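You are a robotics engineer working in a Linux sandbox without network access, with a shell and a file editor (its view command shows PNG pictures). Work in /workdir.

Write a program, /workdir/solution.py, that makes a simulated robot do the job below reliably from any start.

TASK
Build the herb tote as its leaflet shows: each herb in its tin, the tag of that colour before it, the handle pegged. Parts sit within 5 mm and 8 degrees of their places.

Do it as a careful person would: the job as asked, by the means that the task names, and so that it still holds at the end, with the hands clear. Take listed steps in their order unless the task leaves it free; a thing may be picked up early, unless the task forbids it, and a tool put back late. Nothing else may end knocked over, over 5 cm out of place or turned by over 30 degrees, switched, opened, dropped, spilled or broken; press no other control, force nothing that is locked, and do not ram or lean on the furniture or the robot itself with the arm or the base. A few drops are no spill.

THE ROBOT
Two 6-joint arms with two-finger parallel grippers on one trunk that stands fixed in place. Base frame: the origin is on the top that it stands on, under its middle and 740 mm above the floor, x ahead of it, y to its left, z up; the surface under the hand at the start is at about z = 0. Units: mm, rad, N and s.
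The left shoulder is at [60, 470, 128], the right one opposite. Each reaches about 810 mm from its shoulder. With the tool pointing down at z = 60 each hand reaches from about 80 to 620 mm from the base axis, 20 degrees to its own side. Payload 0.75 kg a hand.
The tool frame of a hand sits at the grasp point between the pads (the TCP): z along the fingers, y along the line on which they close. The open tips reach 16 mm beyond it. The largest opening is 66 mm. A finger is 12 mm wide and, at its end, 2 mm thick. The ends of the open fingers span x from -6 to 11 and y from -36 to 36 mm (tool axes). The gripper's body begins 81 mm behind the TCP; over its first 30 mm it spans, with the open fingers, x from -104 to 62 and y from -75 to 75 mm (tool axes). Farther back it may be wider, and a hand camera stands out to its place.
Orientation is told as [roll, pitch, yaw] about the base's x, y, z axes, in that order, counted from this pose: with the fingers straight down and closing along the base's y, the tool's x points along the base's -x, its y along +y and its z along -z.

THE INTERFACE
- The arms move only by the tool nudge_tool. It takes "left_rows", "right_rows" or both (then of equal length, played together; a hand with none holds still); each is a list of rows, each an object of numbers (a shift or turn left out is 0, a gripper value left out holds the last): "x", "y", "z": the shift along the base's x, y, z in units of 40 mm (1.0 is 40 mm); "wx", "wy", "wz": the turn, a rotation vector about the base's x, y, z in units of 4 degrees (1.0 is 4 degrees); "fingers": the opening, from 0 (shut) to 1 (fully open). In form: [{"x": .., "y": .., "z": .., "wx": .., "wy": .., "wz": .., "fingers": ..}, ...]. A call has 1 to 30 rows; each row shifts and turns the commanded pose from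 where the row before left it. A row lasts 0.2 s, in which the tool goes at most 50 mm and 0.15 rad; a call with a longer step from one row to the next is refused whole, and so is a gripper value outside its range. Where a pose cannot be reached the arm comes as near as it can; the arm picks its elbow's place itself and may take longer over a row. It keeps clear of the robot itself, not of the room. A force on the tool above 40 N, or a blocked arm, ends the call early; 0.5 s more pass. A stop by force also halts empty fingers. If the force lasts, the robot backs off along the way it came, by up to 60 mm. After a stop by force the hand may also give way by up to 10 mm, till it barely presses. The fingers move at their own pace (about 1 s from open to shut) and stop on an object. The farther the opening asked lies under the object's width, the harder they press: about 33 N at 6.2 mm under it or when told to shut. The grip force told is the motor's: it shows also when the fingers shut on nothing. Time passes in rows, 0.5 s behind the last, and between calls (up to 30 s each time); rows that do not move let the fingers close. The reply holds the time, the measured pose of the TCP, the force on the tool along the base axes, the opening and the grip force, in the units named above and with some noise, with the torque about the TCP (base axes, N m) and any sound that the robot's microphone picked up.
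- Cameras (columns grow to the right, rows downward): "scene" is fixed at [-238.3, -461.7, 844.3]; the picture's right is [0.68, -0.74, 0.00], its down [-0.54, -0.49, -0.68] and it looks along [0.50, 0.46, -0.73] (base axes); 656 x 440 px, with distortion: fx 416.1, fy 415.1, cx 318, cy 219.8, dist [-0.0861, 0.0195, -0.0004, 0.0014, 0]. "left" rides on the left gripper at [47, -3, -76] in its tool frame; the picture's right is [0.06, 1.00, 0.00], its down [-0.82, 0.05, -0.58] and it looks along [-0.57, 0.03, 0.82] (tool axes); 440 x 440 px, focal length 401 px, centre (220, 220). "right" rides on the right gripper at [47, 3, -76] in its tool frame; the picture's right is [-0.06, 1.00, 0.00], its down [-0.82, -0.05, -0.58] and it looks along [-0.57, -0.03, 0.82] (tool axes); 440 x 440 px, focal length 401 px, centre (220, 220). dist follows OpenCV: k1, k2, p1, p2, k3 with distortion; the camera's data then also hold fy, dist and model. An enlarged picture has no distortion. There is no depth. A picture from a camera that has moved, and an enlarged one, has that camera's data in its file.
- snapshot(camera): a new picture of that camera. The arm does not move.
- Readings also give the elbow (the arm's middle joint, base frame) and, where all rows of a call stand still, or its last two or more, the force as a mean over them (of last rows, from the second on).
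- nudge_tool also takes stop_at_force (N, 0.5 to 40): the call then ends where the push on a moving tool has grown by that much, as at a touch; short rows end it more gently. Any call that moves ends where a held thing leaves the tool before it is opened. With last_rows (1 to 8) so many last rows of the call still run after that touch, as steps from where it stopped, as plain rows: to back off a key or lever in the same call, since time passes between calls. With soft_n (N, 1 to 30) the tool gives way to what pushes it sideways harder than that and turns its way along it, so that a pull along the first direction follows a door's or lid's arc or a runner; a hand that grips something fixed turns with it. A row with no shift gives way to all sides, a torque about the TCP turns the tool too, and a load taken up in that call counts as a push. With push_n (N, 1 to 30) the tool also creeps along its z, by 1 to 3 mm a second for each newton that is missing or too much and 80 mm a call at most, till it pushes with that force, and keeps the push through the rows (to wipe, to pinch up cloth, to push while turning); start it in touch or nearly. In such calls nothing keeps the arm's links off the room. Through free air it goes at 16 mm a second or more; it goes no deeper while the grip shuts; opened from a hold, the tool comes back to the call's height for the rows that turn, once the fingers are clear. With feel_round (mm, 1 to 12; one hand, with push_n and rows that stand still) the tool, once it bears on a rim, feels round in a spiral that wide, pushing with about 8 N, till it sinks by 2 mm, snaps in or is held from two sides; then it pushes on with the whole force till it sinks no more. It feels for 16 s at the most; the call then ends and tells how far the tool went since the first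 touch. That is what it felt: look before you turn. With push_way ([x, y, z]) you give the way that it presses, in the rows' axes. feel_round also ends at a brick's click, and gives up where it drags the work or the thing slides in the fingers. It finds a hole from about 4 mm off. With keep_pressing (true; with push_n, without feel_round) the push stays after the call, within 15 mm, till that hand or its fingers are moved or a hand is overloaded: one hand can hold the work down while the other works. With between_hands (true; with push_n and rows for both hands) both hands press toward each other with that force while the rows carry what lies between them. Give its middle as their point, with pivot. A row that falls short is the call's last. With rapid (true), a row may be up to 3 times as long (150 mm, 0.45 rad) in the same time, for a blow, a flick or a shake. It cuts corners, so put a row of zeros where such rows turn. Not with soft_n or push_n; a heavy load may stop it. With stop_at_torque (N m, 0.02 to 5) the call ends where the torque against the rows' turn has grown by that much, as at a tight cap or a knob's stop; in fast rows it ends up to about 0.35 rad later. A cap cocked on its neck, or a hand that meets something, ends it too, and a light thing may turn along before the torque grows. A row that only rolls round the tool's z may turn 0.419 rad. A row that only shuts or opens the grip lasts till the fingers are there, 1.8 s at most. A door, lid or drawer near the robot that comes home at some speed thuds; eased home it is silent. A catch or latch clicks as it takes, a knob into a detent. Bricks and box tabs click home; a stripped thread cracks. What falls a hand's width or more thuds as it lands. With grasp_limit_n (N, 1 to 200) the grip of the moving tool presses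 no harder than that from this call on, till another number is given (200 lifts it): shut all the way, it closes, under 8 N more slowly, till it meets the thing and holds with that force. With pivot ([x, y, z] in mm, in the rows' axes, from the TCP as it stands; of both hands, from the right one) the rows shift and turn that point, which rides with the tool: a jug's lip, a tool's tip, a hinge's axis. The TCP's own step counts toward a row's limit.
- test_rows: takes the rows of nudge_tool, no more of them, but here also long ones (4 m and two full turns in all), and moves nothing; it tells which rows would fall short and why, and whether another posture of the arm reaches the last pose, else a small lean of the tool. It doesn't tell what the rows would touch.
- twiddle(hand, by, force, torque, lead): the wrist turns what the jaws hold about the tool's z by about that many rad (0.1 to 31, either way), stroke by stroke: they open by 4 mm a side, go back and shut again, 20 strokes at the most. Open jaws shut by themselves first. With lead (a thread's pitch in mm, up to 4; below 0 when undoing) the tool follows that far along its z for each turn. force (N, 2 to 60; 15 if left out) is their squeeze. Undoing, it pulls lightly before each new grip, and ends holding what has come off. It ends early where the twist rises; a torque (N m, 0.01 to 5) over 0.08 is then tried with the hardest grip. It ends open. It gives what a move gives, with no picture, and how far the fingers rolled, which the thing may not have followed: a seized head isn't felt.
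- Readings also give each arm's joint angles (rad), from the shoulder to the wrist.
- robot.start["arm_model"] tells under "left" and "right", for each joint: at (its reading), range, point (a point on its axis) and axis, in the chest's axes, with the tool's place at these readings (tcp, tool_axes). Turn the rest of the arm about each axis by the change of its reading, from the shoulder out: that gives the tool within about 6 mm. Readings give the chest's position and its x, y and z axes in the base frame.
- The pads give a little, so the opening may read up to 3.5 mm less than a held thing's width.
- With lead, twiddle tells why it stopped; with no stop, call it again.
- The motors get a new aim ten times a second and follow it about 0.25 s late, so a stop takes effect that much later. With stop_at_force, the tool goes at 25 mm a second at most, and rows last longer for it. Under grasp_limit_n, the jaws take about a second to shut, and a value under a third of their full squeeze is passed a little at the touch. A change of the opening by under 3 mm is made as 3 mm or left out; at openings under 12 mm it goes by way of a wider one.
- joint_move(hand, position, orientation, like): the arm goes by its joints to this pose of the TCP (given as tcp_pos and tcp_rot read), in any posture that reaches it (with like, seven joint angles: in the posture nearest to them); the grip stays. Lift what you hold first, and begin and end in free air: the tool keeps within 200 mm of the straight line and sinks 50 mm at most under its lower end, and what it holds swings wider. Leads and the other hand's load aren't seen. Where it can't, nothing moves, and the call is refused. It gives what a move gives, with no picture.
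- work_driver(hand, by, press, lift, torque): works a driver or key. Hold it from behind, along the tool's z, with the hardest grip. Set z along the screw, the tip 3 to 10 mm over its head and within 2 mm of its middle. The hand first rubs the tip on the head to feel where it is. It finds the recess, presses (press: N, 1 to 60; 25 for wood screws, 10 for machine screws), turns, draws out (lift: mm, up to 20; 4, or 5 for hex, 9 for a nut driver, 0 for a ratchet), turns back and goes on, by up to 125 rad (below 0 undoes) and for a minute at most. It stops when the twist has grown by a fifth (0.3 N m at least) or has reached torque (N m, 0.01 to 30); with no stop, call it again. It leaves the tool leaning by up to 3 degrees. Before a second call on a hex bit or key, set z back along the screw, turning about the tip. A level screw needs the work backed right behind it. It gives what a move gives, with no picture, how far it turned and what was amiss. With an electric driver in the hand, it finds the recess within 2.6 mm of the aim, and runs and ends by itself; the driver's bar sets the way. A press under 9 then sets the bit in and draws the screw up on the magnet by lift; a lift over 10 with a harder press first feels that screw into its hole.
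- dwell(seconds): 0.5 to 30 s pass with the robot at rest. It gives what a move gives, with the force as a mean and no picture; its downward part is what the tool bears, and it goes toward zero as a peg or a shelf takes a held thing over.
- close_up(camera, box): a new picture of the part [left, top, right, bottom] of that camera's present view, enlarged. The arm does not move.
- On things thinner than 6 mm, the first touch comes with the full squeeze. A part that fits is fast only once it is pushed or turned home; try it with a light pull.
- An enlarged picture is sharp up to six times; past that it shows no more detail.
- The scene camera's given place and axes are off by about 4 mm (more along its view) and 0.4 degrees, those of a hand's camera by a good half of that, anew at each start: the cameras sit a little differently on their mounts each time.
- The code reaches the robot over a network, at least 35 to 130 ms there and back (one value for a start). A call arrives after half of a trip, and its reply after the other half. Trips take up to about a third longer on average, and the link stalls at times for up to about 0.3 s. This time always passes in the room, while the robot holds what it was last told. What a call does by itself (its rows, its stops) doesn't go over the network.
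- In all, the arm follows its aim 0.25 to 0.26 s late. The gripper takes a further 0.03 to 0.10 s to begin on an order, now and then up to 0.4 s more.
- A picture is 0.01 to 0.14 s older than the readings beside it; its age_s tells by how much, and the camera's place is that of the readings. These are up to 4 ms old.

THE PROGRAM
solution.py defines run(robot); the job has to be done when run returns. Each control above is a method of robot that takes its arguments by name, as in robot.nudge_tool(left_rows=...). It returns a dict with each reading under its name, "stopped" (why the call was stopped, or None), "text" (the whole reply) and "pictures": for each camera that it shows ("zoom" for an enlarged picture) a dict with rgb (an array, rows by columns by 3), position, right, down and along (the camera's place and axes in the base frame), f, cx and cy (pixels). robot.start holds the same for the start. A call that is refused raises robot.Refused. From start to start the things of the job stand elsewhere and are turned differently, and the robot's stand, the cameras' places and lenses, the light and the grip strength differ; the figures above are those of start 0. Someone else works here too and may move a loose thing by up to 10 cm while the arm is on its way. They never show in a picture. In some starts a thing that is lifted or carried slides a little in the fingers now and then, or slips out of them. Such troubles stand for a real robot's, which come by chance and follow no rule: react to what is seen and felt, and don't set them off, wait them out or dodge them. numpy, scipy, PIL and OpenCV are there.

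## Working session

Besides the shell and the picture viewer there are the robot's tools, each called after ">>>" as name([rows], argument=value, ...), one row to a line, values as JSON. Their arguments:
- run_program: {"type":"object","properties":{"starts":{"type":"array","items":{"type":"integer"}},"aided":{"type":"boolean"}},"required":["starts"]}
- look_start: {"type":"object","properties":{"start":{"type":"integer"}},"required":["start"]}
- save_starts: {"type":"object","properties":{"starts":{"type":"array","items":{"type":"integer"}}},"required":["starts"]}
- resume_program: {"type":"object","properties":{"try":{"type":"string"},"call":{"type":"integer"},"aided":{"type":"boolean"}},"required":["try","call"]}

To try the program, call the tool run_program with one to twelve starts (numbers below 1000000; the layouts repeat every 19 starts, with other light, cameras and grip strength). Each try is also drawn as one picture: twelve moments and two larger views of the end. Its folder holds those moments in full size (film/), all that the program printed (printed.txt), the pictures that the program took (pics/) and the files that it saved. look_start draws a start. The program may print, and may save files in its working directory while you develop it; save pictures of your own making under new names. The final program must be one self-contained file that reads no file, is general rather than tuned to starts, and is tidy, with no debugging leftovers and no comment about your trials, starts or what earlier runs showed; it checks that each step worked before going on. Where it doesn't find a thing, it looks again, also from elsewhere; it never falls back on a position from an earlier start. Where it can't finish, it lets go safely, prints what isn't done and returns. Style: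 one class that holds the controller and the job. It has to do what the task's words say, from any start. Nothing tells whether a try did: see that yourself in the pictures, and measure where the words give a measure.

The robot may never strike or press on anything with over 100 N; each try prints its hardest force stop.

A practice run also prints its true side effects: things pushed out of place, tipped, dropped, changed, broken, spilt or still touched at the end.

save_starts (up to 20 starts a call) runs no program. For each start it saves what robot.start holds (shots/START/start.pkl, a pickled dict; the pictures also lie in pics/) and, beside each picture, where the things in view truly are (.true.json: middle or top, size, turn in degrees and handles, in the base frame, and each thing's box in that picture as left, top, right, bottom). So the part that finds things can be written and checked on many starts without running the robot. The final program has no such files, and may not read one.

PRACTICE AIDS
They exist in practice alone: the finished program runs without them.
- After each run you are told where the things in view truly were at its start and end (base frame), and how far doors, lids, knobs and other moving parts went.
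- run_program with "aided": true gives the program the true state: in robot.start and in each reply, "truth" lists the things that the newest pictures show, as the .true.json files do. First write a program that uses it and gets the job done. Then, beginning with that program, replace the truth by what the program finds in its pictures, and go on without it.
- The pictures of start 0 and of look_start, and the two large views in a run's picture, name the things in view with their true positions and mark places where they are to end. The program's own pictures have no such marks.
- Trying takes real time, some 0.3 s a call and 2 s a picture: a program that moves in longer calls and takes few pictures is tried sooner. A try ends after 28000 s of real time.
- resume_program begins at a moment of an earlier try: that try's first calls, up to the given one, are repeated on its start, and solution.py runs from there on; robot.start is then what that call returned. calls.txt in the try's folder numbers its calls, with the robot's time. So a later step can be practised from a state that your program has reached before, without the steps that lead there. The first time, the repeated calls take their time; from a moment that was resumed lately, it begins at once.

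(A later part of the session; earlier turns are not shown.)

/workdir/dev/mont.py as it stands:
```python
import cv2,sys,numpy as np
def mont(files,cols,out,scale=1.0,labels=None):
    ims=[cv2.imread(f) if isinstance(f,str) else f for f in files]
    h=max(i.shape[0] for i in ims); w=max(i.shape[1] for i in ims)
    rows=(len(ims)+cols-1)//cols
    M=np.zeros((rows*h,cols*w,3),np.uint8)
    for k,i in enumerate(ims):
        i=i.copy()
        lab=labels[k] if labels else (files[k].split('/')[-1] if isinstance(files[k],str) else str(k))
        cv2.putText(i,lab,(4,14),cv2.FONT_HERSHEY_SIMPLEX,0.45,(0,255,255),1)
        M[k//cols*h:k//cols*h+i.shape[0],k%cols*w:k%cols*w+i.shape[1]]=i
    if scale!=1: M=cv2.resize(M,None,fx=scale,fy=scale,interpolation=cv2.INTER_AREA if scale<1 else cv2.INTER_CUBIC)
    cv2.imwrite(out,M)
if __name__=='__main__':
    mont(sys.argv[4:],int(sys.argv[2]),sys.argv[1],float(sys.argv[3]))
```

```bash
cd /workdir; cat dev/harness.py dev/scripts/b.py dev/lg.sh dev/dm.py dev/pic.py; ls runs | tail -14; ls runs/025_start20 | head -40
```

```text
# ==================================================================== development harness
import os, pickle, time, traceback
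np.set_printoptions(precision=1, suppress=True, linewidth=250)
START = int(os.getcwd().split('start')[-1].split('_')[0]) if 'start' in os.getcwd() else -1


def fmt(v):
    if isinstance(v, (float, np.floating)): return f'{v:.2f}'
    if isinstance(v, np.ndarray): return str(v[:3, 3]) if v.shape == (4, 4) else str(v) if v.size <= 6 else f'<{v.shape}>'
    if isinstance(v, Record): return ''
    if isinstance(v, (list, tuple)): return ','.join(v) if v and all(isinstance(x, str) for x in v) else f'#{len(v)}'
    return str(v)


class Dev(ToteBuilder):
    calls, depth, shots, truth, pictures, patience = 0, 0, 0, None, True, 8

    def say(s, *a):
        with open('log.txt', 'a') as f: print(f'{s.calls:4d} {time.process_time():4.0f} ' + ' ' * s.depth, *a, file=f)

    def call(s, name, **k):
        r = super().call(name, **k); s.calls += 1; s.reply = r
        if r.get('truth'): s.truth = r['truth']
        for h in HANDS if 'left_joint angles' in r else ():
            d = np.delete(r[h + '_joint angles'], 2) - s.read[h]
            if getattr(s, 'signs', None) is None: s.signs = {}
            if np.abs(np.abs(np.delete(r[h + '_joint angles'], 2))[[0, 3, 5]] - np.abs(s.read[h])[[0, 3, 5]]).max() > 0.05: s.say('JOINTS', h, r[h + '_joint angles'], s.read[h].round(3).tolist())
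        odd = [l for l in r['text'].split('\n') if l.strip() and not l.startswith(('left_', 'right_', 'chest', 'time', 'stops so far')) and 'joints allow' not in l]
        if name != 'close_up' and (r.get('stopped') or odd): s.say('!!', name, r.get('stopped'), ' | '.join(odd)[:300])
        return r

    def keep(s, label):
        pickle.dump({k: v for k, v in vars(s).items() if k not in ('robot', 'reply', 'mishaps')}, open(f'ck_{label.replace(" ", "_")}.pkl', 'wb')); s.say('CHECKPOINT', label, s.calls)

    @classmethod
    def load_from(cls, robot, path):
        s = object.__new__(cls); vars(s).update(pickle.load(open(path, 'rb'))); s.robot = robot; s.depth = s.trouble_count = 0; s.give = LEAVES_GIVE[0]; s.mishaps = (RuntimeError, ValueError, IndexError, robot.Refused)
        for n, p in s.parts.items(): p.shape = SHAPES[kind_of(n)]
        return s

    def fit(s, bodies, views, worlds=None):
        before = [b.pose for b in bodies]
        r = super().fit(bodies, views, worlds)
        if worlds is None and hasattr(s, 'stocked') and not hasattr(views[0], 'refit'):
            for v in r.views if r else (): v.refit = True
            s.shots += 1
            s.say(f'fit#{s.shots}', ''.join(v.camera[0] for v in views), ' '.join(
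                f'[{b.name} s{b.support:.2f} n{b.seen} d{step_between(p @ pose(b.model.middle), b.pose @ pose(b.model.middle)) * np.repeat([1, 57.3], 3)}]' for b, p in zip(bodies, before)))
            if r and s.pictures:
                ims = []
                for k, v in enumerate(r.views):
                    sc = 440 / v.rgb.shape[0]; im = cv2.resize(v.rgb[..., ::-1], None, fx=sc, fy=sc); m = r.marks.view == k
                    pts = np.zeros((0, 3)); 
                    for p, a in zip((s.project(v, r.marks.points[m]) + .5) * sc, r.agreement[m]): cv2.circle(im, (int(p[0]), int(p[1])), 1, (0, 255, 0) if a > .3 else (0, 0, 255), -1)
                    ims.append(im)
                os.makedirs('dbg', exist_ok=True); cv2.imwrite(f'dbg/{s.shots:03d}.jpg', np.hstack(ims), [1, 85])
        return r

    dump = ()

    def measure(s, names, views):
        if names[0] in s.dump:
            os.makedirs('dumps', exist_ok=True)
            state = {k: v for k, v in vars(s).items() if k not in ('robot', 'reply', 'lens', 'parts', 'mishaps')}
            state['parts'] = {n: Record(pose=p.pose) for n, p in s.parts.items()}
            slim = [Record(**{k: (cv2.imencode('.png', v)[1] if k == 'rgb' else v) for k, v in vars(w).items() if k in ('camera', 'rgb', 'focal', 'size', 'centre', 'given', 'told', 'width', 'tool', 'pose')}) for w in views]
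            pickle.dump((state, names, slim), open(f'dumps/{s.shots + 1:03d}.pkl', 'wb'))
        return super().measure(names, views)

    def set_fingers(s, hand, opening, squeeze=200):
        c = s.calls; super().set_fingers(hand, opening, squeeze)
        if s.calls > c and opening < 66: s.say('fingers', hand, round(float(opening), 1), '->', s.width[hand], s.reply[hand + '_finger_force'])

    def advance(s, hand, goal, way):
        r = super().advance(hand, goal, way)
        s.say(f'advance short {r:.1f} err', step_between(goal, s.tool(hand)) * np.repeat([1, 57.3], 3), 'F', np.array(s.reply.get(hand + '_contact_force', 0)), 'w', s.width[hand]); return r

    def peck(s, hand, tool, spots, back, within):
        super().peck(hand, tool, spots, back, within)
        s.say('peck', *(apply(s.tool(hand), spots) - apply(tool, spots)), 'F', np.array(s.reply[hand + '_contact_force']))

    def attempt(s, action, name):
        def watched(name):
            try: action(name)
            except (ValueError, IndexError, s.robot.Refused): s.say('BUG', traceback.format_exc()); print('BUG'); raise
        ok = super().attempt(watched, name)
        if not ok:
            s.say('TROUBLE', name, s.troubles[name]); s.trouble_count = getattr(s, 'trouble_count', 0) + 1
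            if s.trouble_count < 7: print(s.calls, name, s.troubles[name])
            if s.trouble_count >= s.patience: raise SystemError('patience')
        elif action == s.install: s.keep(name)
        return ok

    def colour_shares(s, name, views):
        r = super().colour_shares(name, views); s.say('shares', name, r if r is None else f'{r[0]:.2f} {r.max():.2f} {r.mean():.2f}'); return r

    def plan(s, name, goal):
        c = super().plan(name, goal)
        s.say('plan', name, f'give {s.give}', (round(float(c.cost), 1), [f"{h} w{g.width:.0f} k{getattr(g, 'skew', 0)} at{apply(g.tool, np.array([2.5, 0, 11])).round()} z{g.tool[:3, 2]}" for h, g in c.steps])); return c

    def travel(s, hand, q):
        ok = super().travel(hand, q)
        if not ok: s.say('travel failed', hand, np.round(q, 2).tolist(), 'clear', s.clearance(hand, np.array([s.joints(hand), q]), s.obstacles(hand), hand_balls(s.width[hand], s.load(hand))))
        return ok


def traced(name, short=False):
    def method(s, *a, **k):
        if not short: s.say('>', name, *map(fmt, a))
        s.depth += 1
        try: r = getattr(super(Dev, s), name)(*a, **k)
        finally: s.depth -= 1
        if short: s.say(name, *map(fmt, a[:1]), '=', fmt(r) if not isinstance(r, tuple) else ' '.join(map(fmt, r)))
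        elif r is not None and not isinstance(r, Record): s.say('<', name, fmt(r))
        return r
    setattr(Dev, name, method)


for name_ in ('locate', 'pick', 'hand_over', 'put', 'insert', 'thread', 'let_go', 'is_home', 'set_down', 'even_out', 'shuffle', 'pair_up', 'stopover'): traced(name_)
for name_ in ('settle', 'misfit', 'find', 'line_up'): traced(name_, True)


def begin(robot, args):
    if args and args[0].endswith('.pkl'): return Dev.load_from(robot, '/workdir/runs/' + args[0])
    s = Dev(robot); s.take_stock(); s.stocked = True; s.keep('stock'); return s


def attempt(s, f, *a):
    try: f(*a); return True
    except RuntimeError as e: s.say('TROUBLE', e); print(*a, e)
    except Exception: s.say(traceback.format_exc()); print(traceback.format_exc()[-500:])


def run(robot):
    args = ARGS
    try:
        s = begin(robot, args)
        for names in STEPS:
            if not s.do_step(names) or names[0] in args: break
        else: s.say('FINAL'); s.do_step([name for name in TAGS + PEGS if not s.stays(name)])
        for hand in HANDS: s.rest(hand)
        print('left:', [n for n in PLACES if n not in s.built][:3], s.calls)
    except SystemError: print('gave up', s.calls)
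    except Exception: print(traceback.format_exc()[-500:])
#!/bin/bash
# lg.sh RUN FROM TO : log lines between call numbers, without noise
awk -v a=$2 -v b=$3 '$1>=a && $1<=b' /workdir/runs/$1/log.txt | grep -v -E "${4:-settle|shares}" | sed -E 's/^ *([0-9]+) +[0-9]+ +/\1 /; s/ +/ /g; s/\[ /[/g; s/ \]/]/g; s/-0\. /0 /g; s/\. / /g; s/ \[floor[^]]*\]\]//' | cut -c1-${W:-170}
import sys, cv2, numpy as np
# dm.py RUN out N N N ... : stack dbg pictures
run, out, *ns = sys.argv[1:]
ims = [cv2.imread(f'/workdir/runs/{run}/dbg/{int(n):03d}.jpg') for n in ns]
w = max(i.shape[1] for i in ims)
ims = [np.pad(i, ((0, 0), (0, w - i.shape[1]), (0, 0))) for i in ims]
im = np.vstack(ims); s = min(1, 2000 / w)
cv2.imwrite(f'/workdir/view/{out}.png', cv2.resize(im, None, fx=s, fy=s, interpolation=cv2.INTER_AREA))
import sys,glob,os
sys.path.insert(0,'/workdir/dev')
from mont import mont
# pic.py RUN FROM TO cols scale : pictures between my call numbers
run,a,b=sys.argv[1],int(sys.argv[2]),int(sys.argv[3])
p=sorted(glob.glob(f'/workdir/runs/{run}/pics/*zoom.png'),key=lambda f:int(os.path.basename(f).split('_')[0]))
c=[int(l.split()[0]) for l in open(f'/workdir/runs/{run}/calls.txt') if 'close_up' in l]
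pairs=[(n,f) for n,f in zip(c[-len(p):],p) if a<=n<=b]
import cv2
ims=[cv2.imread(f) for _,f in pairs]; ims=[i[:, (i.shape[1]-440)//2:][:, :440] if i.shape[0]==440 else i for i in ims]
mont(ims,int(sys.argv[4]),'/workdir/view/a.png',float(sys.argv[5]),[str(n) for n,_ in pairs]); print(len(pairs))
023_start36
024_start9
025_start19
025_start20
025_start22
025_start23
025_start25
025_start26
025_start28
025_start30
025_start32
025_start34
025_start35
025_start37
calls.txt
ck_basil.pkl
ck_blue_tag.pkl
ck_blue_tin.pkl
ck_board_1.pkl
ck_board_2.pkl
ck_chives.pkl
ck_holder.pkl
ck_parsley.pkl
ck_pink_tag.pkl
ck_pink_tin.pkl
ck_sage.pkl
ck_slat_1.pkl
ck_slat_2.pkl
ck_stock.pkl
ck_white_tag.pkl
ck_white_tin.pkl
ck_yellow_tin.pkl
dbg
film
film.png
log.txt
pics
printed.txt
solution.py
```

```bash
cd /workdir; grep -c . runs/025_start*/log.txt; grep -h "TROUBLE" runs/025_start{23,28,32,25,19,30,37,34,26}/log.txt | sed -E 's/ +/ /g' | cut -c1-100 | paste -sd'|' | fold -w 220; grep -n "slipped" runs/025_start*/log.txt | sed -E 's/ +/ /g'
```

```text
runs/025_start19/log.txt:997
runs/025_start20/log.txt:777
runs/025_start22/log.txt:925
runs/025_start23/log.txt:701
runs/025_start25/log.txt:975
runs/025_start26/log.txt:1077
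runs/025_start28/log.txt:552
runs/025_start30/log.txt:447
runs/025_start32/log.txt:529
runs/025_start34/log.txt:917
runs/025_start35/log.txt:1031
runs/025_start37/log.txt:1124
 481 66 TROUBLE yellow tin it has moved| 963 101 TROUBLE slat 2 it slipped out of the fingers|1063 124 TROUBLE slat 2 it did not come to rest in its place|1175 139 TROUBLE slat 2 it did not come to rest in its place|1257
 153 TROUBLE slat 2 it did not come to rest in its place|1378 167 TROUBLE slat 2 it did not come to rest in its place| 585 68 TROUBLE basil it sat badly in the fingers| 908 86 TROUBLE slat 1 it slipped out of the fingers
| 933 88 TROUBLE slat 2 the fingers missed it| 942 100 TROUBLE slat 1 no way to hold it was found| 971 102 TROUBLE slat 2 the fingers missed it| 981 116 TROUBLE slat 1 no way to hold it was found|1001 118 TROUBLE slat 2 
the fingers missed it|1009 130 TROUBLE slat 1 no way to hold it was found| 955 102 TROUBLE slat 2 it slipped out of the fingers| 965 114 TROUBLE slat 2 no way to hold it was found| 974 129 TROUBLE slat 2 no way to hold i
t was found| 984 143 TROUBLE slat 2 no way to hold it was found| 994 158 TROUBLE slat 2 no way to hold it was found| 938 102 TROUBLE slat 1 it slipped out of the fingers| 149 43 TROUBLE holder it slipped out of the finge
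rs| 555 69 TROUBLE pink tin it slipped out of the fingers| 149 47 TROUBLE holder it slipped out of the fingers| 797 88 TROUBLE parsley it has moved| 811 89 TROUBLE parsley it has moved| 826 90 TROUBLE parsley it has move
d| 834 91 TROUBLE parsley it has moved| 843 92 TROUBLE parsley it has moved| 986 99 TROUBLE slat 1 it did not come to rest in its place|1194 128 TROUBLE slat 1 it did not come to rest in its place|1640 160 TROUBLE yellow
 tag it did not come to rest in its place|1888 177 TROUBLE peg 2 it was not found|1988 182 TROUBLE peg 2 it was not found|2081 187 TROUBLE peg 2 it was not found|2184 193 TROUBLE peg 2 it was not found|2291 199 TROUBLE p
eg 2 it was not found|1975 221 TROUBLE yellow tag no way to hold it was found|2136 236 TROUBLE yellow tag it was not found|2232 239 TROUBLE yellow tag it was not found|2248 240 TROUBLE yellow tag the fingers met somethin
g|2271 241 TROUBLE yellow tag the fingers met something
runs/025_start19/log.txt:44: 149 43 TROUBLE holder it slipped out of the fingers
runs/025_start19/log.txt:222: 555 69 TROUBLE pink tin it slipped out of the fingers
runs/025_start23/log.txt:521: 963 101 TROUBLE slat 2 it slipped out of the fingers
runs/025_start25/log.txt:480: 938 102 TROUBLE slat 1 it slipped out of the fingers
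runs/025_start28/log.txt:474: 908 86 TROUBLE slat 1 it slipped out of the fingers
runs/025_start30/log.txt:42: 149 47 TROUBLE holder it slipped out of the fingers
runs/025_start32/log.txt:488: 955 102 TROUBLE slat 2 it slipped out of the fingers
```

```bash
cd /workdir; W=200 dev/lg.sh 025_start23 925 964; echo; W=200 dev/lg.sh 025_start25 900 939; echo; W=200 dev/lg.sh 025_start28 880 909; echo;  W=200 dev/lg.sh 025_start32 925 956
```

```text
934 fit#106 slrlll [slat 1 s0.70 n729 d[0 0.4 0.3 -0.3 -0.2 -0.2]] [board 1 s0.65 n509 d[0.8 0 -0.8 0.1 0.1 -0.]] [board 2 s0.61 n295 d[0.1 0.3 -0.3 0 0.1 0.2]]
934 misfit slat 1 = 1.00 0.00
934 < is_home True
934 CHECKPOINT slat 1 934
934 > locate slat 2
942 fit#107 slrll [slat 2 s0.75 n1025 d[1.1 -0.6 -0.5 0 -0.4 0.]]
942 misfit slat 2 = 210.44 0.25
942 plan slat 2 give 4.0 (11.2, ['right w8 k0.0 at[-1 0 29.] z[-0.6 0 -0.8]', 'left w34 k0 at[-71 -4 17.] z[0.2 1 0.]'])
942 > pick slat 2 right 
943 fingers right 24.0 -> 24.3 0.0
948 fit#108 r [slat 2 s0.89 n121 d[-0.7 0.1 0.8 0.1 0.2 0.1]]
950 fit#109 r [slat 2 s0.88 n121 d[0 -0.1 0.2 0 0 0.]]
957 advance short 0.8 err [-0.4 -0.6 0.5 0 0.1 0.2] F [-5.5 -5.5 0.7] w 24.3
958 fingers right 0.0 -> 7.0 33.1
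959 > hand_over slat 2 left [294.8 102.2 370.4]
960 !! nudge_tool stopped in row 9 (right hand): the held thing left the tool; the commanded pose is now the measured one stopped in row 9 (right hand): the held thing left the tool; the commanded pos
960 travel failed right [1.42, 0.28, 1.59, -2.3, 0.96, 2.52] clear [19.9 25.]
963 fingers right 8.0 -> 8.0 0.1
963 TROUBLE slat 2 it slipped out of the fingers
963 > locate slat 2

901 fit#102 slr [parsley s0.47 n4 d[0 0.1 0 0.4 0.1 0.]] [white tin s0.67 n51 d[-0.1 0.5 -0.2 0.3 0.3 -0.]]
901 < insert True
901 > let_go right
904 > is_home parsley
910 fit#103 slrr [white tin s0.69 n118 d[-0.5 -0.5 0.5 0.1 -0.3 -0.]]
910 misfit parsley = 1.32 0.01
910 < is_home True
910 CHECKPOINT parsley 910
910 > locate slat 1
921 fit#104 slrlll [slat 1 s0.80 n792 d[0.3 0 -1.3 0 0.1 -0.]]
921 misfit slat 1 = 75.37 0.02
921 plan slat 1 give 4.0 (inf, ['left w8 k0.0 at[-64 0 28.] z[0 0 1.]'])
921 > stopover slat 1
921 plan slat 1 give 4.0 (inf, ['left w8 k0.0 at[-64 0 28.] z[0 0 1.]'])
921 plan slat 1 give 8.0 (13.0, ['right w8 k0.0 at[64 0 32.] z[0 0 -1.]'])
921 > pick slat 1 right 
922 fingers right 24.0 -> 23.9 0.0
929 fit#105 r [slat 1 s0.81 n138 d[0.1 0 0.7 0 0.1 -0.]]
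932 fit#106 r [slat 1 s0.78 n101 d[-0.3 0 0.8 0 0 -0.]]
935 advance short 0.5 err [-0.1 0.7 0.5 -0.1 0 0.] F [-0.8 0.2 2.1] w 23.9
936 fingers right 0.0 -> 7.0 33.4
937 !! nudge_tool stopped in row 7 (right hand): the held thing left the tool; the commanded pose is now the measured one stopped in row 7 (right hand): the held thing left the tool; the commanded pos
938 fingers right 8.0 -> 8.1 0.0
938 TROUBLE slat 1 it slipped out of the fingers
938 > locate slat 2

882 fit#100 slrl [white tin s0.69 n163 d[-0.2 0.3 -0.5 -0.5 0.2 -0.]]
882 misfit parsley = 0.57 0.01
882 < is_home True
882 CHECKPOINT parsley 882
882 > locate slat 1
887 fit#101 slrl [slat 1 s0.75 n678 d[0.4 -0.2 -0.9 -0.1 0.3 -0.1]]
887 misfit slat 1 = 111.70 0.06
887 plan slat 1 give 4.0 (7.2, ['left w8 k0.0 at[8 0 32.] z[0 0 -1.]'])
887 > pick slat 1 left 
888 fingers left 24.0 -> 24.3 0.0
894 fit#102 l [slat 1 s0.91 n84 d[-0.4 0 0 0 0 0.]]
896 fit#103 l [slat 1 s0.91 n67 d[-0.1 0 -0.2 0 0 0.]]
899 advance short -0.2 err [0.1 -1.3 -0.2 0 -0.1 0.] F [0.8 -0.4 1.9] w 24.3
903 fingers left 0.0 -> 6.9 33.0
904 > put slat 1 left
905 !! nudge_tool stopped in row 14 (left hand): the held thing left the tool; the commanded pose is now the measured one stopped in row 14 (left hand): the held thing left the tool; the commanded pos
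905 travel failed left [-0.85, 0.07, 1.66, 0.0, 1.42, 0.72] clear [25 10.1]
908 fingers left 8.0 -> 8.0 0.1
908 TROUBLE slat 1 it slipped out of the fingers
908 > locate slat 2

930 fit#107 srll [slat 2 s0.73 n851 d[-0.5 -1 -2.3 -0.5 0.1 -0.2]]
931 fingers left 50.0 -> 49.9 0.0
936 fit#108 l [slat 2 s0.68 n80 d[-0.5 -0.2 0.2 0.3 0.6 0.2]]
938 fit#109 l [slat 2 s0.67 n64 d[-0.4 0 -0.7 -0.1 0.4 0.2]]
945 advance short -0.4 err [0 0.3 0.7 -0.1 0 0.2] F [-4.3 7.6 -0.3] w 49.9
946 fingers left 0.0 -> 32.9 33.4
946 > let_go right
948 fingers right 24.0 -> 23.9 0.0
949 > put slat 2 left
952 !! nudge_tool stopped in row 19 (left hand): the held thing left the tool; the commanded pose is now the measured one stopped in row 19 (left hand): the held thing left the tool; the commanded pos
952 travel failed left [-1.88, 0.27, 2.26, 1.76, 1.43, 2.17] clear [21.9 10.2]
955 fingers left 34.0 -> 34.0 0.2
955 TROUBLE slat 2 it slipped out of the fingers
955 > locate slat 2
```

```bash
cd /workdir; for s in 23 25 28 32 19 30; do echo == $s; head -c 900 runs/025_start$s/printed.txt; done; grep -h -c "left the tool" runs/0{18,19,20,21,22,23}_*/log.txt | paste -sd' '; grep "slipped" runs/0{16,17,18,19,20,21,22,23,24}_*/log.txt | sed -E 's/ +/ /g'; ls runs | sed 's/_.*//' | uniq -c | tail -12 | paste -sd' '
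```

```text
== 23
481 yellow tin it has moved
963 slat 2 it slipped out of the fingers
1063 slat 2 it did not come to rest in its place
1175 slat 2 it did not come to rest in its place
1257 slat 2 it did not come to rest in its place
1378 slat 2 it did not come to rest in its place
left: ['slat 2', 'blue tag', 'pink tag'] 1382
== 25
938 slat 1 it slipped out of the fingers
left: [] 1984
== 28
585 basil it sat badly in the fingers
908 slat 1 it slipped out of the fingers
933 slat 2 the fingers missed it
942 slat 1 no way to hold it was found
971 slat 2 the fingers missed it
981 slat 1 no way to hold it was found
gave up 1009
== 32
955 slat 2 it slipped out of the fingers
965 slat 2 no way to hold it was found
974 slat 2 no way to hold it was found
984 slat 2 no way to hold it was found
994 slat 2 no way to hold it was found
left: ['slat 2', 'blue tag', 'pink tag'] 999
== 19
149 holder it slipped out of the fingers
555 pink tin it slipped out of the fingers
left: [] 2216
== 30
149 holder it slipped out of the fingers
797 parsley it has moved
811 parsley it has moved
826 parsley it has moved
834 parsley it has moved
843 parsley it has moved
left: ['parsley', 'slat 1', 'slat 2'] 844
1 0 0 0 0 0 0 0 0 0 0 0 0 1 0 0 0 2 0 0 0 0 0 0 0 0 0 0 0 0 0 0 0
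runs/020_start31/log.txt: 984 95 TROUBLE slat 2 it slipped out of the fingers
runs/021_start25/log.txt: 295 54 TROUBLE slat 1 it slipped out of the fingers
runs/021_start25/log.txt: 651 83 TROUBLE handle it slipped out of the fingers
      2 014       2 015       1 016       1 017       4 018       4 019       8 020       6 021       1 022      10 023       1 024      12 025grep: runs/016_*/log.txt: No such file or directory
grep: runs/017_*/log.txt: No such file or directory
grep: runs/024_*/log.txt: No such file or directory
```

```bash
cd /workdir; W=200 dev/lg.sh 025_start19 135 150; W=200 dev/lg.sh 025_start30 135 150; W=200 dev/lg.sh 025_start19 540 556; sed -n '957,962p' runs/025_start23/calls.txt | cut -c1-250
```

```text
135 fingers left 24.8 -> 24.7 0.1
138 fit#2 l [holder s0.82 n56 d[0.5 -1 0.8 0.1 0.1 -0.]]
140 fit#3 l [holder s0.84 n36 d[0 0 -0.2 0.1 0.1 0.1]]
143 advance short -0.6 err [0.1 0.5 -0.6 -0.1 -0.1 0.2] F [0.1 0.5 1.8] w 24.7
144 fingers left 0.0 -> 7.3 29.5
145 > put holder left
146 !! nudge_tool stopped in row 7 (left hand): the held thing left the tool; the commanded pose is now the measured one stopped in row 7 (left hand): the held thing left the tool; the commanded pose 
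146 travel failed left [-1.12, 0.37, 1.5, -0.0, 1.28, -1.09] clear [12.6 25.]
149 fingers left 8.8 -> 10.0 0.1
149 TROUBLE holder it slipped out of the fingers
149 > locate holder
135 fit#1 sl [holder s0.79 n558 d[-0.5 -0.1 -0.5 0 0 -0.]]
135 misfit holder = 357.12 0.02
135 plan holder give 4.0 (5.2, ['left w9 k0.0 at[0 0 9.] z[0 0 -1.]'])
135 > pick holder left 
136 fingers left 24.8 -> 24.6 0.0
140 fit#2 l [holder s0.77 n54 d[0.3 0 0.5 0.1 0.1 -0.1]]
142 fit#3 l [holder s0.79 n34 d[0.1 0 0 0 0.1 0.]]
144 advance short -1.1 err [-1.8 -0.7 -1.1 -0.3 0.1 -0.] F [-1.6 0.6 0.8] w 24.6
147 fingers left 0.0 -> 7.3 23.5
148 !! nudge_tool stopped in row 8 (left hand): the held thing left the tool; the commanded pose is now the measured one stopped in row 8 (left hand): the held thing left the tool; the commanded pose 
149 fingers left 8.8 -> 10.0 0.2
149 TROUBLE holder it slipped out of the fingers
149 > locate holder
545 fit#40 r [pink tin s0.79 n61 d[-0.2 1.2 0.2 -0.7 -0.5 0.]]
547 fit#41 r [pink tin s0.82 n59 d[-0.3 0.4 -0.1 0.5 0.1 0.]]
550 advance short -0.1 err [-0.6 0.3 -0.4 -0.1 0 -0.] F [0.2 1 1.9] w 66.0
551 fingers right 0.0 -> 52.3 18.4
552 > put pink tin right
553 !! nudge_tool stopped in row 6 (right hand): the held thing left the tool; the commanded pose is now the measured one stopped in row 6 (right hand): the held thing left the tool; the commanded pos
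553 travel failed right [1.29, 0.51, 1.19, -0.18, 0.94, 0.34] clear [25 10.8]
555 fingers right 52.0 -> 52.1 0.0
555 TROUBLE pink tin it slipped out of the fingers
555 > locate yellow tin
957 1873.0 s nudge_tool
958 1874.6 s nudge_tool
959 1876.6 s nudge_tool
960 1879.5 s nudge_tool
961 1886.4 s nudge_tool
962 1887.8 s nudge_tool
```

```bash
cd /workdir; W=190 dev/lg.sh 025_start23 963 1066 'settle|shares|peck|advance|fingers'; ls runs/025_start23/film
```

```text
963 > locate slat 2
969 fit#110 sll [slat 2 s0.20 n405 d[0 -0.6 1 0.1 0 -0.1]]
969 fit#111 sll [slat 2 s0.21 n404 d[-0.1 -0.1 0.2 0 0 -0.]]
990 find slat 2 = True
990 misfit slat 2 = 160.89 1.58
990 plan slat 2 give 4.0 (26.6, ['left w34 k0.0 at[-70 -4 17.] z[0 1 0.]'])
990 > stopover slat 2
990 plan slat 2 give 4.0 (50.7, ['left w34 k0.0 at[-70 -4 17.] z[0 1 0.]'])
990 > pick slat 2 left 
995 fit#112 l [slat 2 s0.54 n79 d[-1.1 0 2.2 0.3 0 0.1]]
997 fit#113 l [slat 2 s0.59 n78 d[-0.1 -0.9 1.1 0 0 -0.]]
1006 > put slat 2 left
1015 fit#114 slr [slat 2 s0.59 n484 d[-2.6 -2.1 -0.3 0 0.3 -0.7]] [board 1 s0.65 n308 d[-0.3 -0.5 1 0.4 0 -0.2]] [board 2 s0.61 n275 d[-0.4 -0.7 1.1 0.4 0 -0.5]]
1015 line_up slat 2 = 3.45
1015 > insert slat 2 left 0.40
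1026 fit#115 slrrrr [slat 2 s0.61 n1051 d[-0.5 -0.2 0.9 0 -0.7 0.]] [board 1 s0.65 n580 d[0.1 0.1 -0.6 -0.2 -0.1 0.2]] [board 2 s0.68 n675 d[0.1 0.1 -0.4 -0.1 0 -0.]]
1026 line_up slat 2 = 1.25
1031 fit#116 slr [slat 2 s0.62 n471 d[1.1 0.8 -0.5 0 0.1 -0.]] [board 1 s0.65 n333 d[-0.1 0.1 0.5 0.1 0 -0.]] [board 2 s0.70 n236 d[0.3 -0.1 -0.3 0.1 0.2 -0.2]]
1045 fit#117 slr [slat 2 s0.68 n422 d[0.1 0.3 -0.1 -0.1 0.1 -0.]] [board 1 s0.65 n346 d[-0.1 0 -0.1 -0.1 0 0.]] [board 2 s0.71 n227 d[0.3 0.2 -0.3 0 0.1 -0.1]]
1048 fit#118 slr [slat 2 s0.69 n426 d[0 0.1 -0.1 0 0.1 -0.]] [board 1 s0.65 n346 d[0 0 0 0 0 0.]] [board 2 s0.70 n226 d[0.1 -0.1 -0.1 0.1 0.1 -0.]]
1048 < insert True
1048 > let_go left
1051 > is_home slat 2
1063 fit#119 slrlll [slat 2 s0.32 n643 d[-1.3 -0.3 -2.7 0 0.1 -0.2]] [board 1 s0.64 n712 d[0.3 0.2 -0.6 -0.2 0 -0.]] [board 2 s0.67 n179 d[0.5 0.2 0.1 0 0.2 0.1]]
1063 fit#120 slrlll [slat 2 s0.66 n701 d[0.2 0.2 0.4 0 0 0.]] [board 1 s0.64 n711 d[-0.1 0 -0.2 0 0 0.]] [board 2 s0.67 n178 d[-0.1 -0.1 -0.1 0 0 0.]]
1063 misfit slat 2 = 12.80 0.00
1063 < is_home False
1063 TROUBLE slat 2 it did not come to rest in its place
1063 > locate slat 2
00_0s.png
01_58s.png
02_129s.png
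03_224s.png
04_382s.png
05_590s.png
06_957s.png
07_1181s.png
08_1456s.png
09_1789s.png
10_2212s.png
11_2597s.png
```

```bash
cd /workdir; W=190 dev/lg.sh 025_start28 908 972 'settle|shares|peck'; python3 dev/pic.py 025_start28 908 942 6 0.7
```

```text
908 fingers left 8.0 -> 8.0 0.1
908 TROUBLE slat 1 it slipped out of the fingers
908 > locate slat 2
919 fit#104 sllll [slat 2 s0.59 n760 d[0.6 0.3 0.4 -0.2 0.1 -0.2]]
919 misfit slat 2 = 230.88 0.06
919 plan slat 2 give 4.0 (11.5, ['left w8 k0.0 at[0 0 29.] z[0 0 -1.]', 'right w34 k0 at[-73 3 17.] z[0.8 -0.6 0.]'])
919 > pick slat 2 left 
920 fingers left 24.0 -> 23.8 0.1
923 fit#105 l [slat 2 s0.75 n75 d[0.4 -0.1 -0.4 -0.1 0 0.1]]
925 fit#106 l [slat 2 s0.74 n67 d[0.2 0 -0.3 0 0 0.1]]
929 advance short 0.7 err [0.5 -0.3 0.7 -0.1 -0.2 0.2] F [5.5 -3.5 -2.3] w 23.8
931 fingers left 0.0 -> 14.6 33.0
932 fingers left 24.0 -> 24.6 0.1
933 TROUBLE slat 2 the fingers missed it
933 > locate slat 1
942 fit#107 sllll [slat 1 s0.71 n317 d[1.1 -0.1 -2 -0.9 0.1 -0.3]]
942 misfit slat 1 = 52.84 0.02
942 plan slat 1 give 4.0 (inf, ['left w8 k0.0 at[-64 0 28.] z[0 0 1.]'])
942 > stopover slat 1
942 plan slat 1 give 4.0 (inf, ['left w8 k0.0 at[-64 0 28.] z[0 0 1.]'])
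942 plan slat 1 give 8.0 (inf, ['left w8 k0.0 at[-64 0 28.] z[0 0 1.]'])
942 > stopover slat 1
942 plan slat 1 give 8.0 (inf, ['left w8 k0.0 at[-64 0 28.] z[0 0 1.]'])
942 TROUBLE slat 1 no way to hold it was found
942 > locate slat 2
949 fit#108 slll [slat 2 s0.61 n792 d[-2.4 1.5 -0.1 0.1 0.2 0.4]]
949 misfit slat 2 = 229.37 0.07
949 plan slat 2 give 4.0 (11.5, ['left w8 k0.0 at[0 0 29.] z[0.3 0 -0.9]', 'right w34 k0 at[-73 3 17.] z[0.8 -0.6 0.]'])
949 > pick slat 2 left 
950 fingers left 24.0 -> 24.5 0.1
956 fit#109 l [slat 2 s0.77 n75 d[-1.9 0.2 -0.2 0.1 0 0.]]
958 fit#110 l [slat 2 s0.79 n77 d[0 0.2 0.3 0 0 -0.]]
965 advance short 0.1 err [1.1 -0.7 0.4 0 -0.2 0.1] F [0.8 0.4 2.1] w 24.5
969 fingers left 0.0 -> 14.6 33.1
970 fingers left 24.0 -> 24.6 0.1
971 TROUBLE slat 2 the fingers missed it
971 > locate slat 1
12
```

View /workdir/view/a.png

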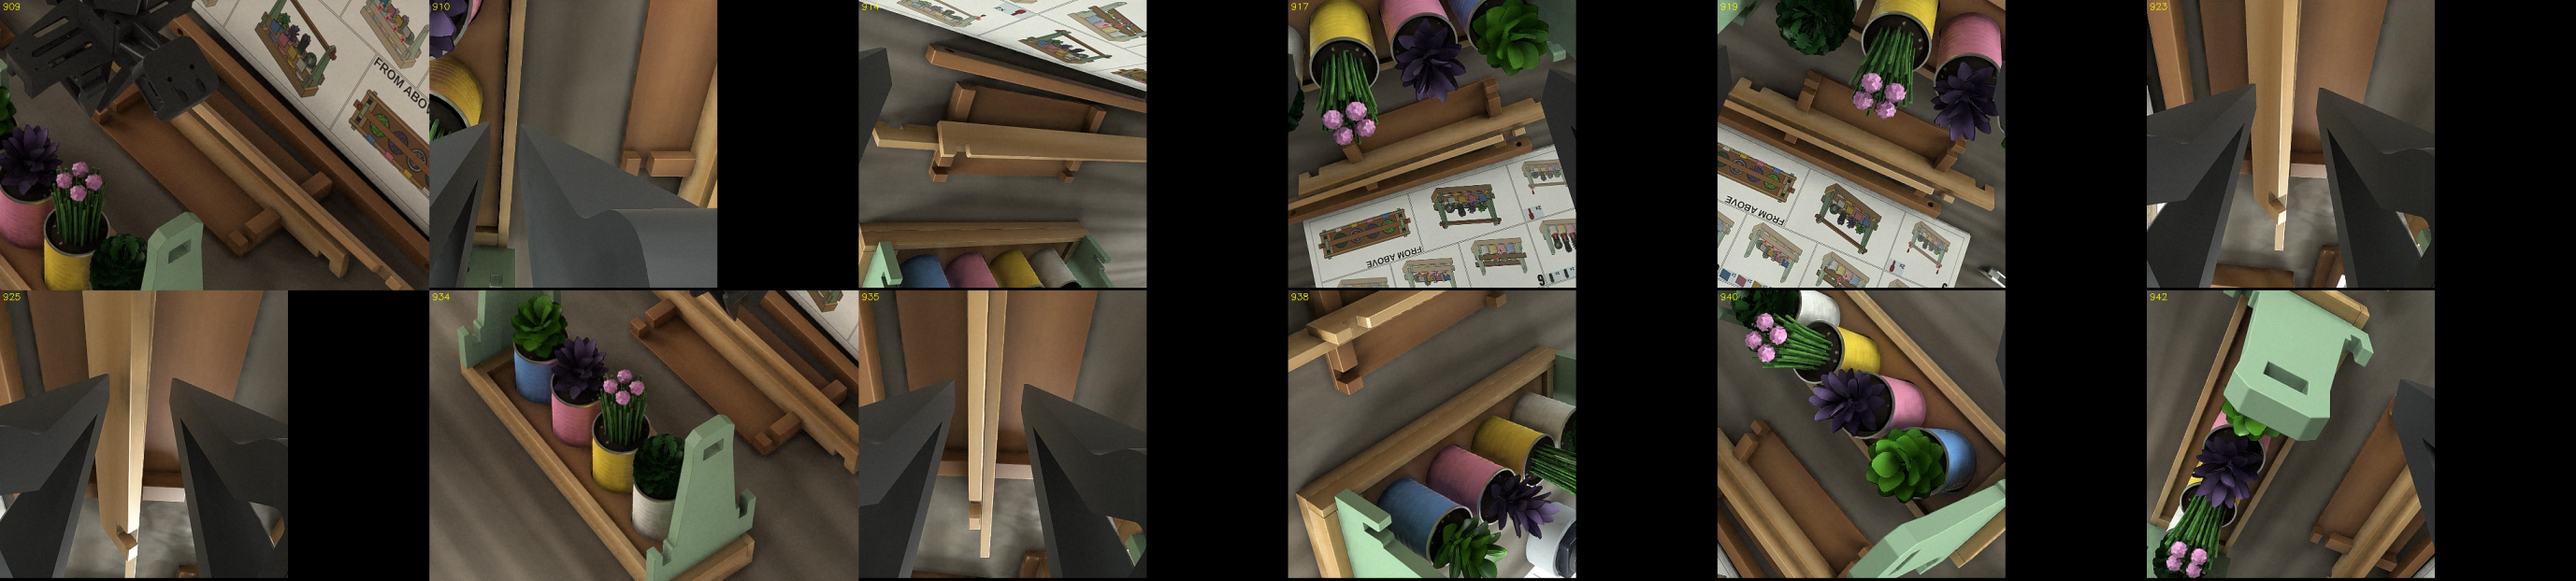

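```bash
cd /workdir; W=190 dev/lg.sh 025_start32 955 966 'settle|shares|peck'; echo; grep -n "peg 2" runs/025_start34/log.txt | head -12 | sed -E 's/ +/ /g' | cut -c1-200; cat dev/p2.py | head -50
```

```text
955 fingers left 34.0 -> 34.0 0.2
955 TROUBLE slat 2 it slipped out of the fingers
955 > locate slat 2
965 fit#110 srrr [slat 2 s0.54 n196 d[-1.3 2.3 0.5 -0.2 -0.1 -0.4]]
965 fit#111 srrr [slat 2 s0.61 n199 d[-0.2 0.4 0 0 0 -0.]]
965 misfit slat 2 = 51.34 0.00
965 plan slat 2 give 4.0 (inf, ['left w8 k0.0 at[-64 0 28.] z[0 0 1.]'])
965 > stopover slat 2
965 plan slat 2 give 4.0 (inf, ['left w8 k0.0 at[-64 0 28.] z[0 0 1.]'])
965 plan slat 2 give 8.0 (inf, ['left w8 k0.0 at[-64 0 28.] z[0 0 1.]'])
965 > stopover slat 2
965 plan slat 2 give 8.0 (inf, ['left w8 k0.0 at[-64 0 28.] z[0 0 1.]'])
965 TROUBLE slat 2 no way to hold it was found
965 > locate slat 2

24: 132 37 find peg 2 = True
827:1722 162 > pair_up peg 1,peg 2
829:1722 164 plan peg 2 give 4.0 (6.4, ['left w14 k0.0 at[ 0. 1. 36.] z[-0.2 -0.7 -0.7]'])
831:1722 165 plan peg 2 give 4.0 (7.7, ['left w14 k0.0 at[-1. -0. 36.] z[ 0.7 0.2 -0.7]'])
872:1792 172 > locate peg 2
873:1797 173 fit#193 srl [peg 2 s0.04 n114 d[-0.3 -0.2 0.4 0.9 -0.2 0. ]]
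874:1818 174 find peg 2 = False
875:1888 177 find peg 2 = False
876:1888 177 TROUBLE peg 2 it was not found
881:1892 178 > locate peg 2
882:1896 178 fit#195 sl [peg 2 s0.07 n114 d[ 0.1 -0.3 0.6 1.2 0.1 0. ]]
883:1913 179 find peg 2 = False
# offline dry run of the whole job: plans and routes, no pictures
from ds import *
import os
def desc(hand,g,P):
    T=P@g.tool; return f"{hand[0]} w{g.width:.0f} at{apply(g.tool,np.array([2.5,0,11])).round().astype(int).tolist()} t{np.degrees(np.arccos(-T[2,2])):.0f}".replace(', ',',')
def setup(n):
    s,*_=cal(n); s.parts,s.room=pickle.load(open(f'/workdir/dev/cache/stock{n}.pkl','rb'))
    if not any(r.corners[:,2].max()>1000 for r in s.room): s.room.append(s.wall)
    for k,p in s.parts.items(): p.shape=SHAPES[kind_of(k)]
    for h in HANDS: s.read[h]=REST[h]-s.offset[h]
    s.give=LEAVES_GIVE[0]
    return s
def go(s,h,T):
    q=T if T.ndim==1 else s.solve(h,T); t=time.time(); p=s.route(h,q,s.obstacles(h),hand_balls(s.width[h],s.load(h))); assert p is None or np.allclose(p[-1],q); s.pl.append(0 if p is None else (np.abs(np.diff(np.vstack([s.joints(h),p]),axis=0))@SWING).sum()/(np.abs(q-s.joints(h))@SWING+1e-9)); s.read[h]=q-s.offset[h]; s.rt.append(time.time()-t); return p is not None
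def jump(s,h,T): s.read[h]=s.solve(h,T)-s.offset[h]
def dry(s,name,c,goal):
    bad=''
    for k,(h,g) in enumerate(c.steps):
        if k:
            gv=OTHER[h]; F=c.meetings[k-1]
            if F is None: return bad+'M'
            bad+='m'*(not go(s,gv,F@inverse(s.held[gv].grip)))
        s.width[h]=min(66,g.width+getattr(g,'play',16)); T=skewed(s.where(name),getattr(g,'skew',0))@g.tool
        bad+='g'*(not go(s,h,T@pose(-(STANDOFF+g.depth)*Z))); jump(s,h,T); s.width[h]=g.width
        if k:
            s.parts[name].pose=s.where(name); del s.held[gv]; jump(s,gv,s.tool(gv)@pose(-RETREAT*Z))
        s.held[h]=Record(name=name,grip=inverse(g.tool),grasp=g)
        if k: bad+='r'*(not go(s,gv,REST[gv]))
        else: jump(s,h,pose(LIFT*Z)@T)
    cost,(w,t)=s.placings(h,name,s.present_grasp(h),goal); mv=goal.ways[w[0]].moves; T=goal.seats[t[0]]@g.tool; s.way_no=w[0]
    bad+='p'*(not go(s,h,mv[0]@T)); del s.held[h]; s.parts[name].pose=goal.seats[t[0]]; jump(s,h,mv[-1]@T@pose(-(RETREAT+g.depth)*Z)); s.width[h]=g.width+RELEASE
    return bad+'b'*(not go(s,h,REST[h]))
def leg(s,n,name,c):
    P=s.where(name); ok=c.cost<np.inf; bad=dry(s,name,c,c.goal) if ok else ''; s.held={}
    for h in HANDS: s.read[h]=REST[h]-s.offset[h]
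    if int(sys.argv[1])>1: print(n,f'{name:10s} give {s.give}',(round(float(c.cost),1),bad,int(s.way_no),[desc(h,g,P if k==0 else s.where(name))+f" k{getattr(g,'skew',0)}" for k,(h,g) in enumerate(c.steps)]) if ok else None,flush=True)
    return f"{c.cost:.0f}{'abc'[len(c.steps)-1]}{bad.upper()}{'!'*(s.give>4)}" if ok else 'None'
if __name__=='__main__':
  only=os.environ.get('ONLY')
  for n in FULL[int(sys.argv[1])::2] if int(sys.argv[1])<2 else map(int,sys.argv[1:]):
    s=setup(n); row=[]; s.rt=[0]; s.pl=[1]
    for name in PLACES:
        if name not in s.parts: s.parts[name]=Record(shape=SHAPES[kind_of(name)],pose=s.seat(name)); row.append('-'); continue
        if not only or any(o in name for o in only.split(',')):
            txt=''
            if name==PEGS[0]: s.pair_up(PEGS)
            for o in s.in_the_way(name) if name not in TAGS+PEGS else (): txt+='['+leg(s,n,o,s.plan(o,s.parking(o,s.middle(o))))+']'
            c=s.next_leg(name); txt+=leg(s,n,name,c)
            if not c.final: txt+='>'+leg(s,n,name,s.plan(name,s.goal(name)))
            row.append(txt)
```

```bash
cd /workdir; W=200 dev/lg.sh 025_start34 1690 1890 'settle|shares|peck|advance' | grep -v "fit#" | tail -32; python3 dev/pic.py 025_start34 1800 1850 8 0.55
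```

```text
1722 < is_home True
1722 CHECKPOINT handle 1722
1722 > pair_up peg 1,peg 2
1722 plan peg 1 give 4.0 (2.2, ['left w14 k0.0 at[0 0 33.] z[-0.4 -0.2 -0.9]'])
1722 plan peg 2 give 4.0 (6.4, ['left w14 k0.0 at[0 1 36.] z[-0.2 -0.7 -0.7]'])
1722 plan peg 1 give 4.0 (2.2, ['left w14 k0.0 at[0 0 33.] z[-0.1 -0.5 -0.9]'])
1722 plan peg 2 give 4.0 (7.7, ['left w14 k0.0 at[-1 0 36.] z[0.7 0.2 -0.7]'])
1722 > locate peg 1
1727 misfit peg 1 = 205.50 0.01
1727 plan peg 1 give 4.0 (2.2, ['left w14 k0.0 at[0 0 33.] z[0.2 -0.4 -0.9]'])
1727 > pick peg 1 left 
1728 fingers left 30.0 -> 29.9 0.0
1740 fingers left 0.0 -> 12.5 24.3
1741 > put peg 1 left
1751 line_up peg 1 = 6.02
1751 > insert peg 1 left 0.40
1758 line_up peg 1 = 2.63
1777 < insert True
1777 > let_go left
1779 fingers left 20.0 -> 19.5 0.0
1780 > is_home peg 1
1787 misfit peg 1 = 0.19 0.01
1787 < is_home True
1787 CHECKPOINT peg 1 1787
1787 > is_home handle
1792 misfit handle = 2.63 0.01
1792 < is_home True
1792 > locate peg 2
1818 find peg 2 = False
1888 find peg 2 = False
1888 TROUBLE peg 2 it was not found
1888 > is_home handle
21
```

View /workdir/view/a.png

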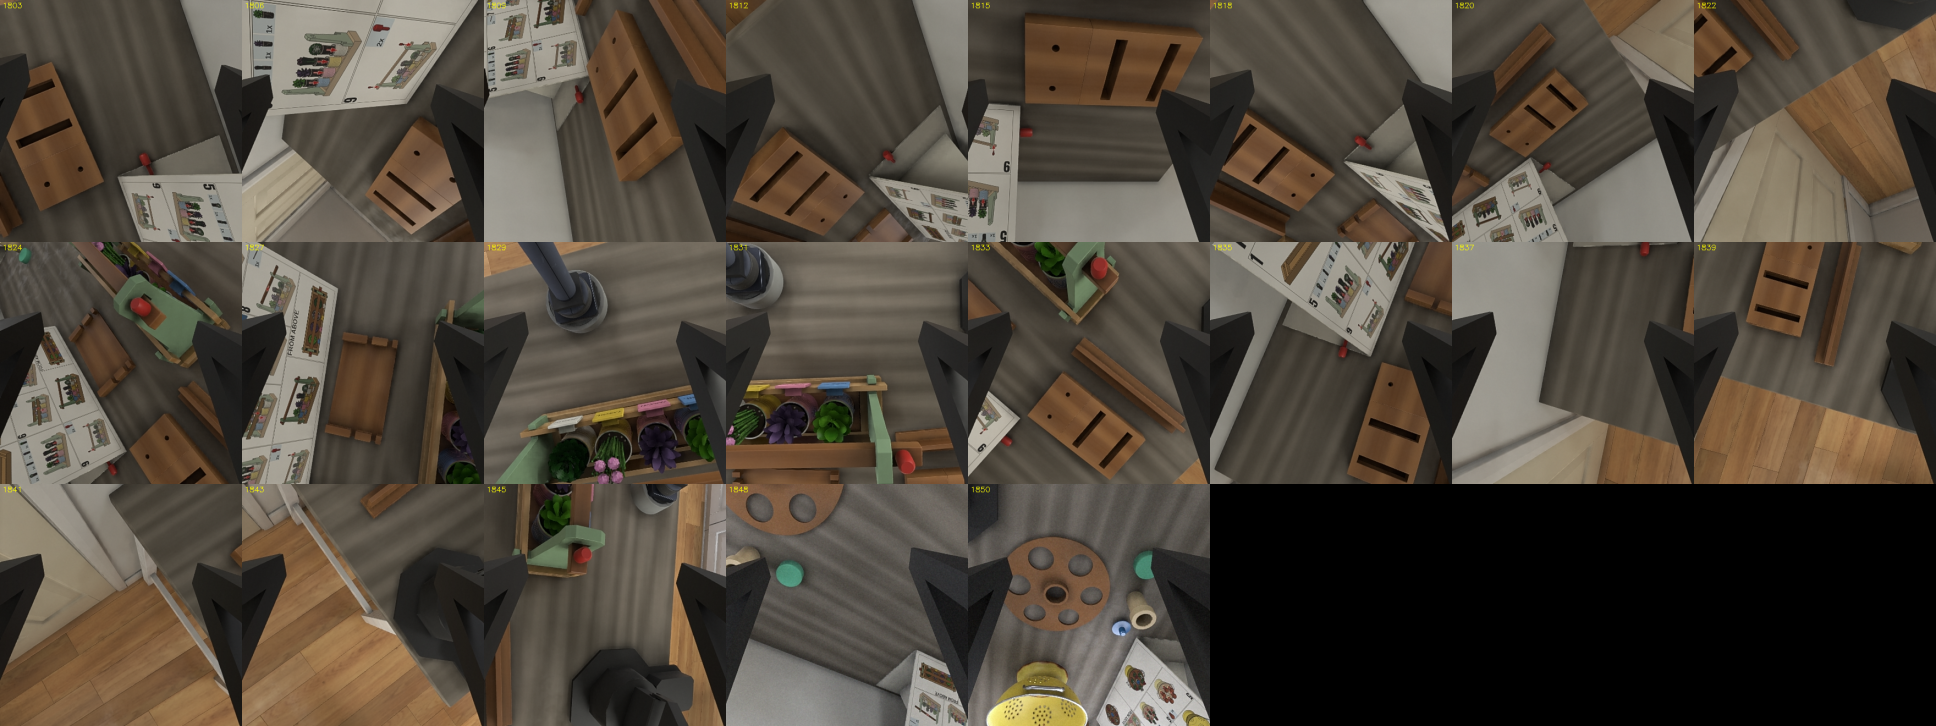

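```bash
cd /workdir; grep -n "FINAL" runs/025_start26/log.txt; W=210 dev/lg.sh 025_start26 1900 1976 'settle|shares|peck|advance' | tail -32
```

```text
952:1914  196  FINAL
1932 fit#208 slrlll [pink tag s0.50 n485 d[-0.1 -0.4 0.4 -0.2 0.3 -0.2]] [slat 2 s0.62 n298 d[0.2 -0.1 0.2 0 0 0.]]
1932 misfit pink tag = 2.39 0.02
1932 < is_home True
1932 > is_home yellow tag
1954 fit#209 slrrrrlll [yellow tag s0.41 n767 d[-0.3 -0.5 0.2 3.3 -2.2 1.9]] [slat 2 s0.67 n358 d[0.2 0 0.3 -0.1 -0.4 0.1]]
1954 fit#210 slrrrrlll [yellow tag s0.47 n769 d[-0.2 -0.4 0.2 -0.3 0.1 -0.6]] [slat 2 s0.67 n360 d[0.2 0 -0.2 0 -0.1 0.]]
1954 misfit yellow tag = 4.47 0.07
1954 < is_home False
1954 > is_home white tag
1963 fit#211 srrr [white tag s0.39 n406 d[1.7 -0.8 0.8 1.5 -0.6 0.3]] [slat 2 s0.53 n301 d[1 2.2 0 -0.1 -0.1 -0.]]
1963 fit#212 srrr [white tag s0.72 n386 d[0.4 0.4 0 0 -0.1 -0.]] [slat 2 s0.54 n300 d[-0.2 -0.2 0.1 -0.1 0 -0.]]
1963 misfit white tag = 11.02 0.04
1963 < is_home False
1963 > is_home peg 1
1967 fit#213 sl [peg 1 s0.81 n85 d[-0.4 -0.8 -0.6 0.1 0.7 -0.]] [handle s0.64 n213 d[-0.1 -0.9 0.2 0.1 -0.1 -0.1]]
1967 misfit peg 1 = 0.65 0.02
1967 < is_home True
1967 > is_home peg 2
1972 fit#214 srr [peg 2 s0.62 n89 d[-0.2 -2 0 0.2 -0.7 0.]] [handle s0.60 n329 d[0 -0.5 -0.3 -0.1 -0.1 0.1]]
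1972 misfit peg 2 = 0.73 0.01
1972 < is_home True
1972 > locate yellow tag
1975 fit#215 slr [yellow tag s0.52 n217 d[-0.3 -0.7 -0.3 0.3 -0.1 -3.2]]
1975 misfit yellow tag = 7.81 0.07
1975 plan yellow tag give 4.0 (inf, ['left w44 k0.0 at[0 -2 -12.] z[0 0 1.]'])
1975 > stopover yellow tag
1975 plan yellow tag give 4.0 (inf, ['left w44 k0.0 at[0 -2 -12.] z[0 0 1.]'])
1975 plan yellow tag give 8.0 (inf, ['left w44 k0.0 at[0 -2 -12.] z[0 0 1.]'])
1975 > stopover yellow tag
1975 plan yellow tag give 8.0 (inf, ['left w44 k0.0 at[0 -2 -12.] z[0 0 1.]'])
1975 TROUBLE yellow tag no way to hold it was found
1975 > locate white tag
```

```bash
cd /workdir; grep -E "misfit (blue|pink|yellow|white) tag|misfit handle" runs/025_start26/log.txt | sed -E 's/ +/ /g' | paste -sd'|' | cut -c1-900; W=210 dev/lg.sh 025_start26 1560 1925 'settle|shares|peck|advance|fingers' | grep -o -E "^[0-9]+ (fit#[0-9]+|> [a-z_]+ .*)|\[floor.*" | head -0; grep -E "^ *1[5-9][0-9][0-9] " runs/025_start26/log.txt | grep -o -E "^ *[0-9]+ |\[floor[^]]*\]\]" | paste -sd' ' | sed -E 's/ +/ /g' | grep -o -E "[0-9]+ \[floor[^]]*\]\]" | awk '{print $1,$3,$5,$6,$7,$8,$9,$10,$11}' | awk '{ if ($0 ~ /[ \[-][2-9]\.|[1-9][0-9]\./) print }' | head -20; python3 dev/dm.py 025_start26 a 210 212
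```

```text
1059 119 misfit blue tag = 200.76 2.86|1158 125 misfit blue tag = 1.46 0.02|1172 126 misfit pink tag = 344.62 1.57|1278 132 misfit pink tag = 1.77 0.01|1291 133 misfit yellow tag = 468.60 2.43|1397 139 misfit yellow tag = 1.46 0.04|1407 140 misfit white tag = 570.08 2.32|1500 145 misfit white tag = 2.75 0.04|1506 146 misfit handle = 247.70 0.06|1790 176 misfit handle = 1.39 0.00|1858 188 misfit handle = 1.33 0.01|1914 196 misfit handle = 1.17 0.01|1921 197 misfit blue tag = 1.58 0.02|1932 199 misfit pink tag = 2.39 0.02|1954 201 misfit yellow tag = 4.47 0.07|1963 203 misfit white tag = 11.02 0.04|1975 204 misfit yellow tag = 7.81 0.07|1978 221 misfit white tag = 10.48 0.04|2043 233 misfit white tag = 1.00 0.02|2235 239 misfit yellow tag = 9.46 0.05|2254 240 misfit yellow tag = 10.15 0.08
```

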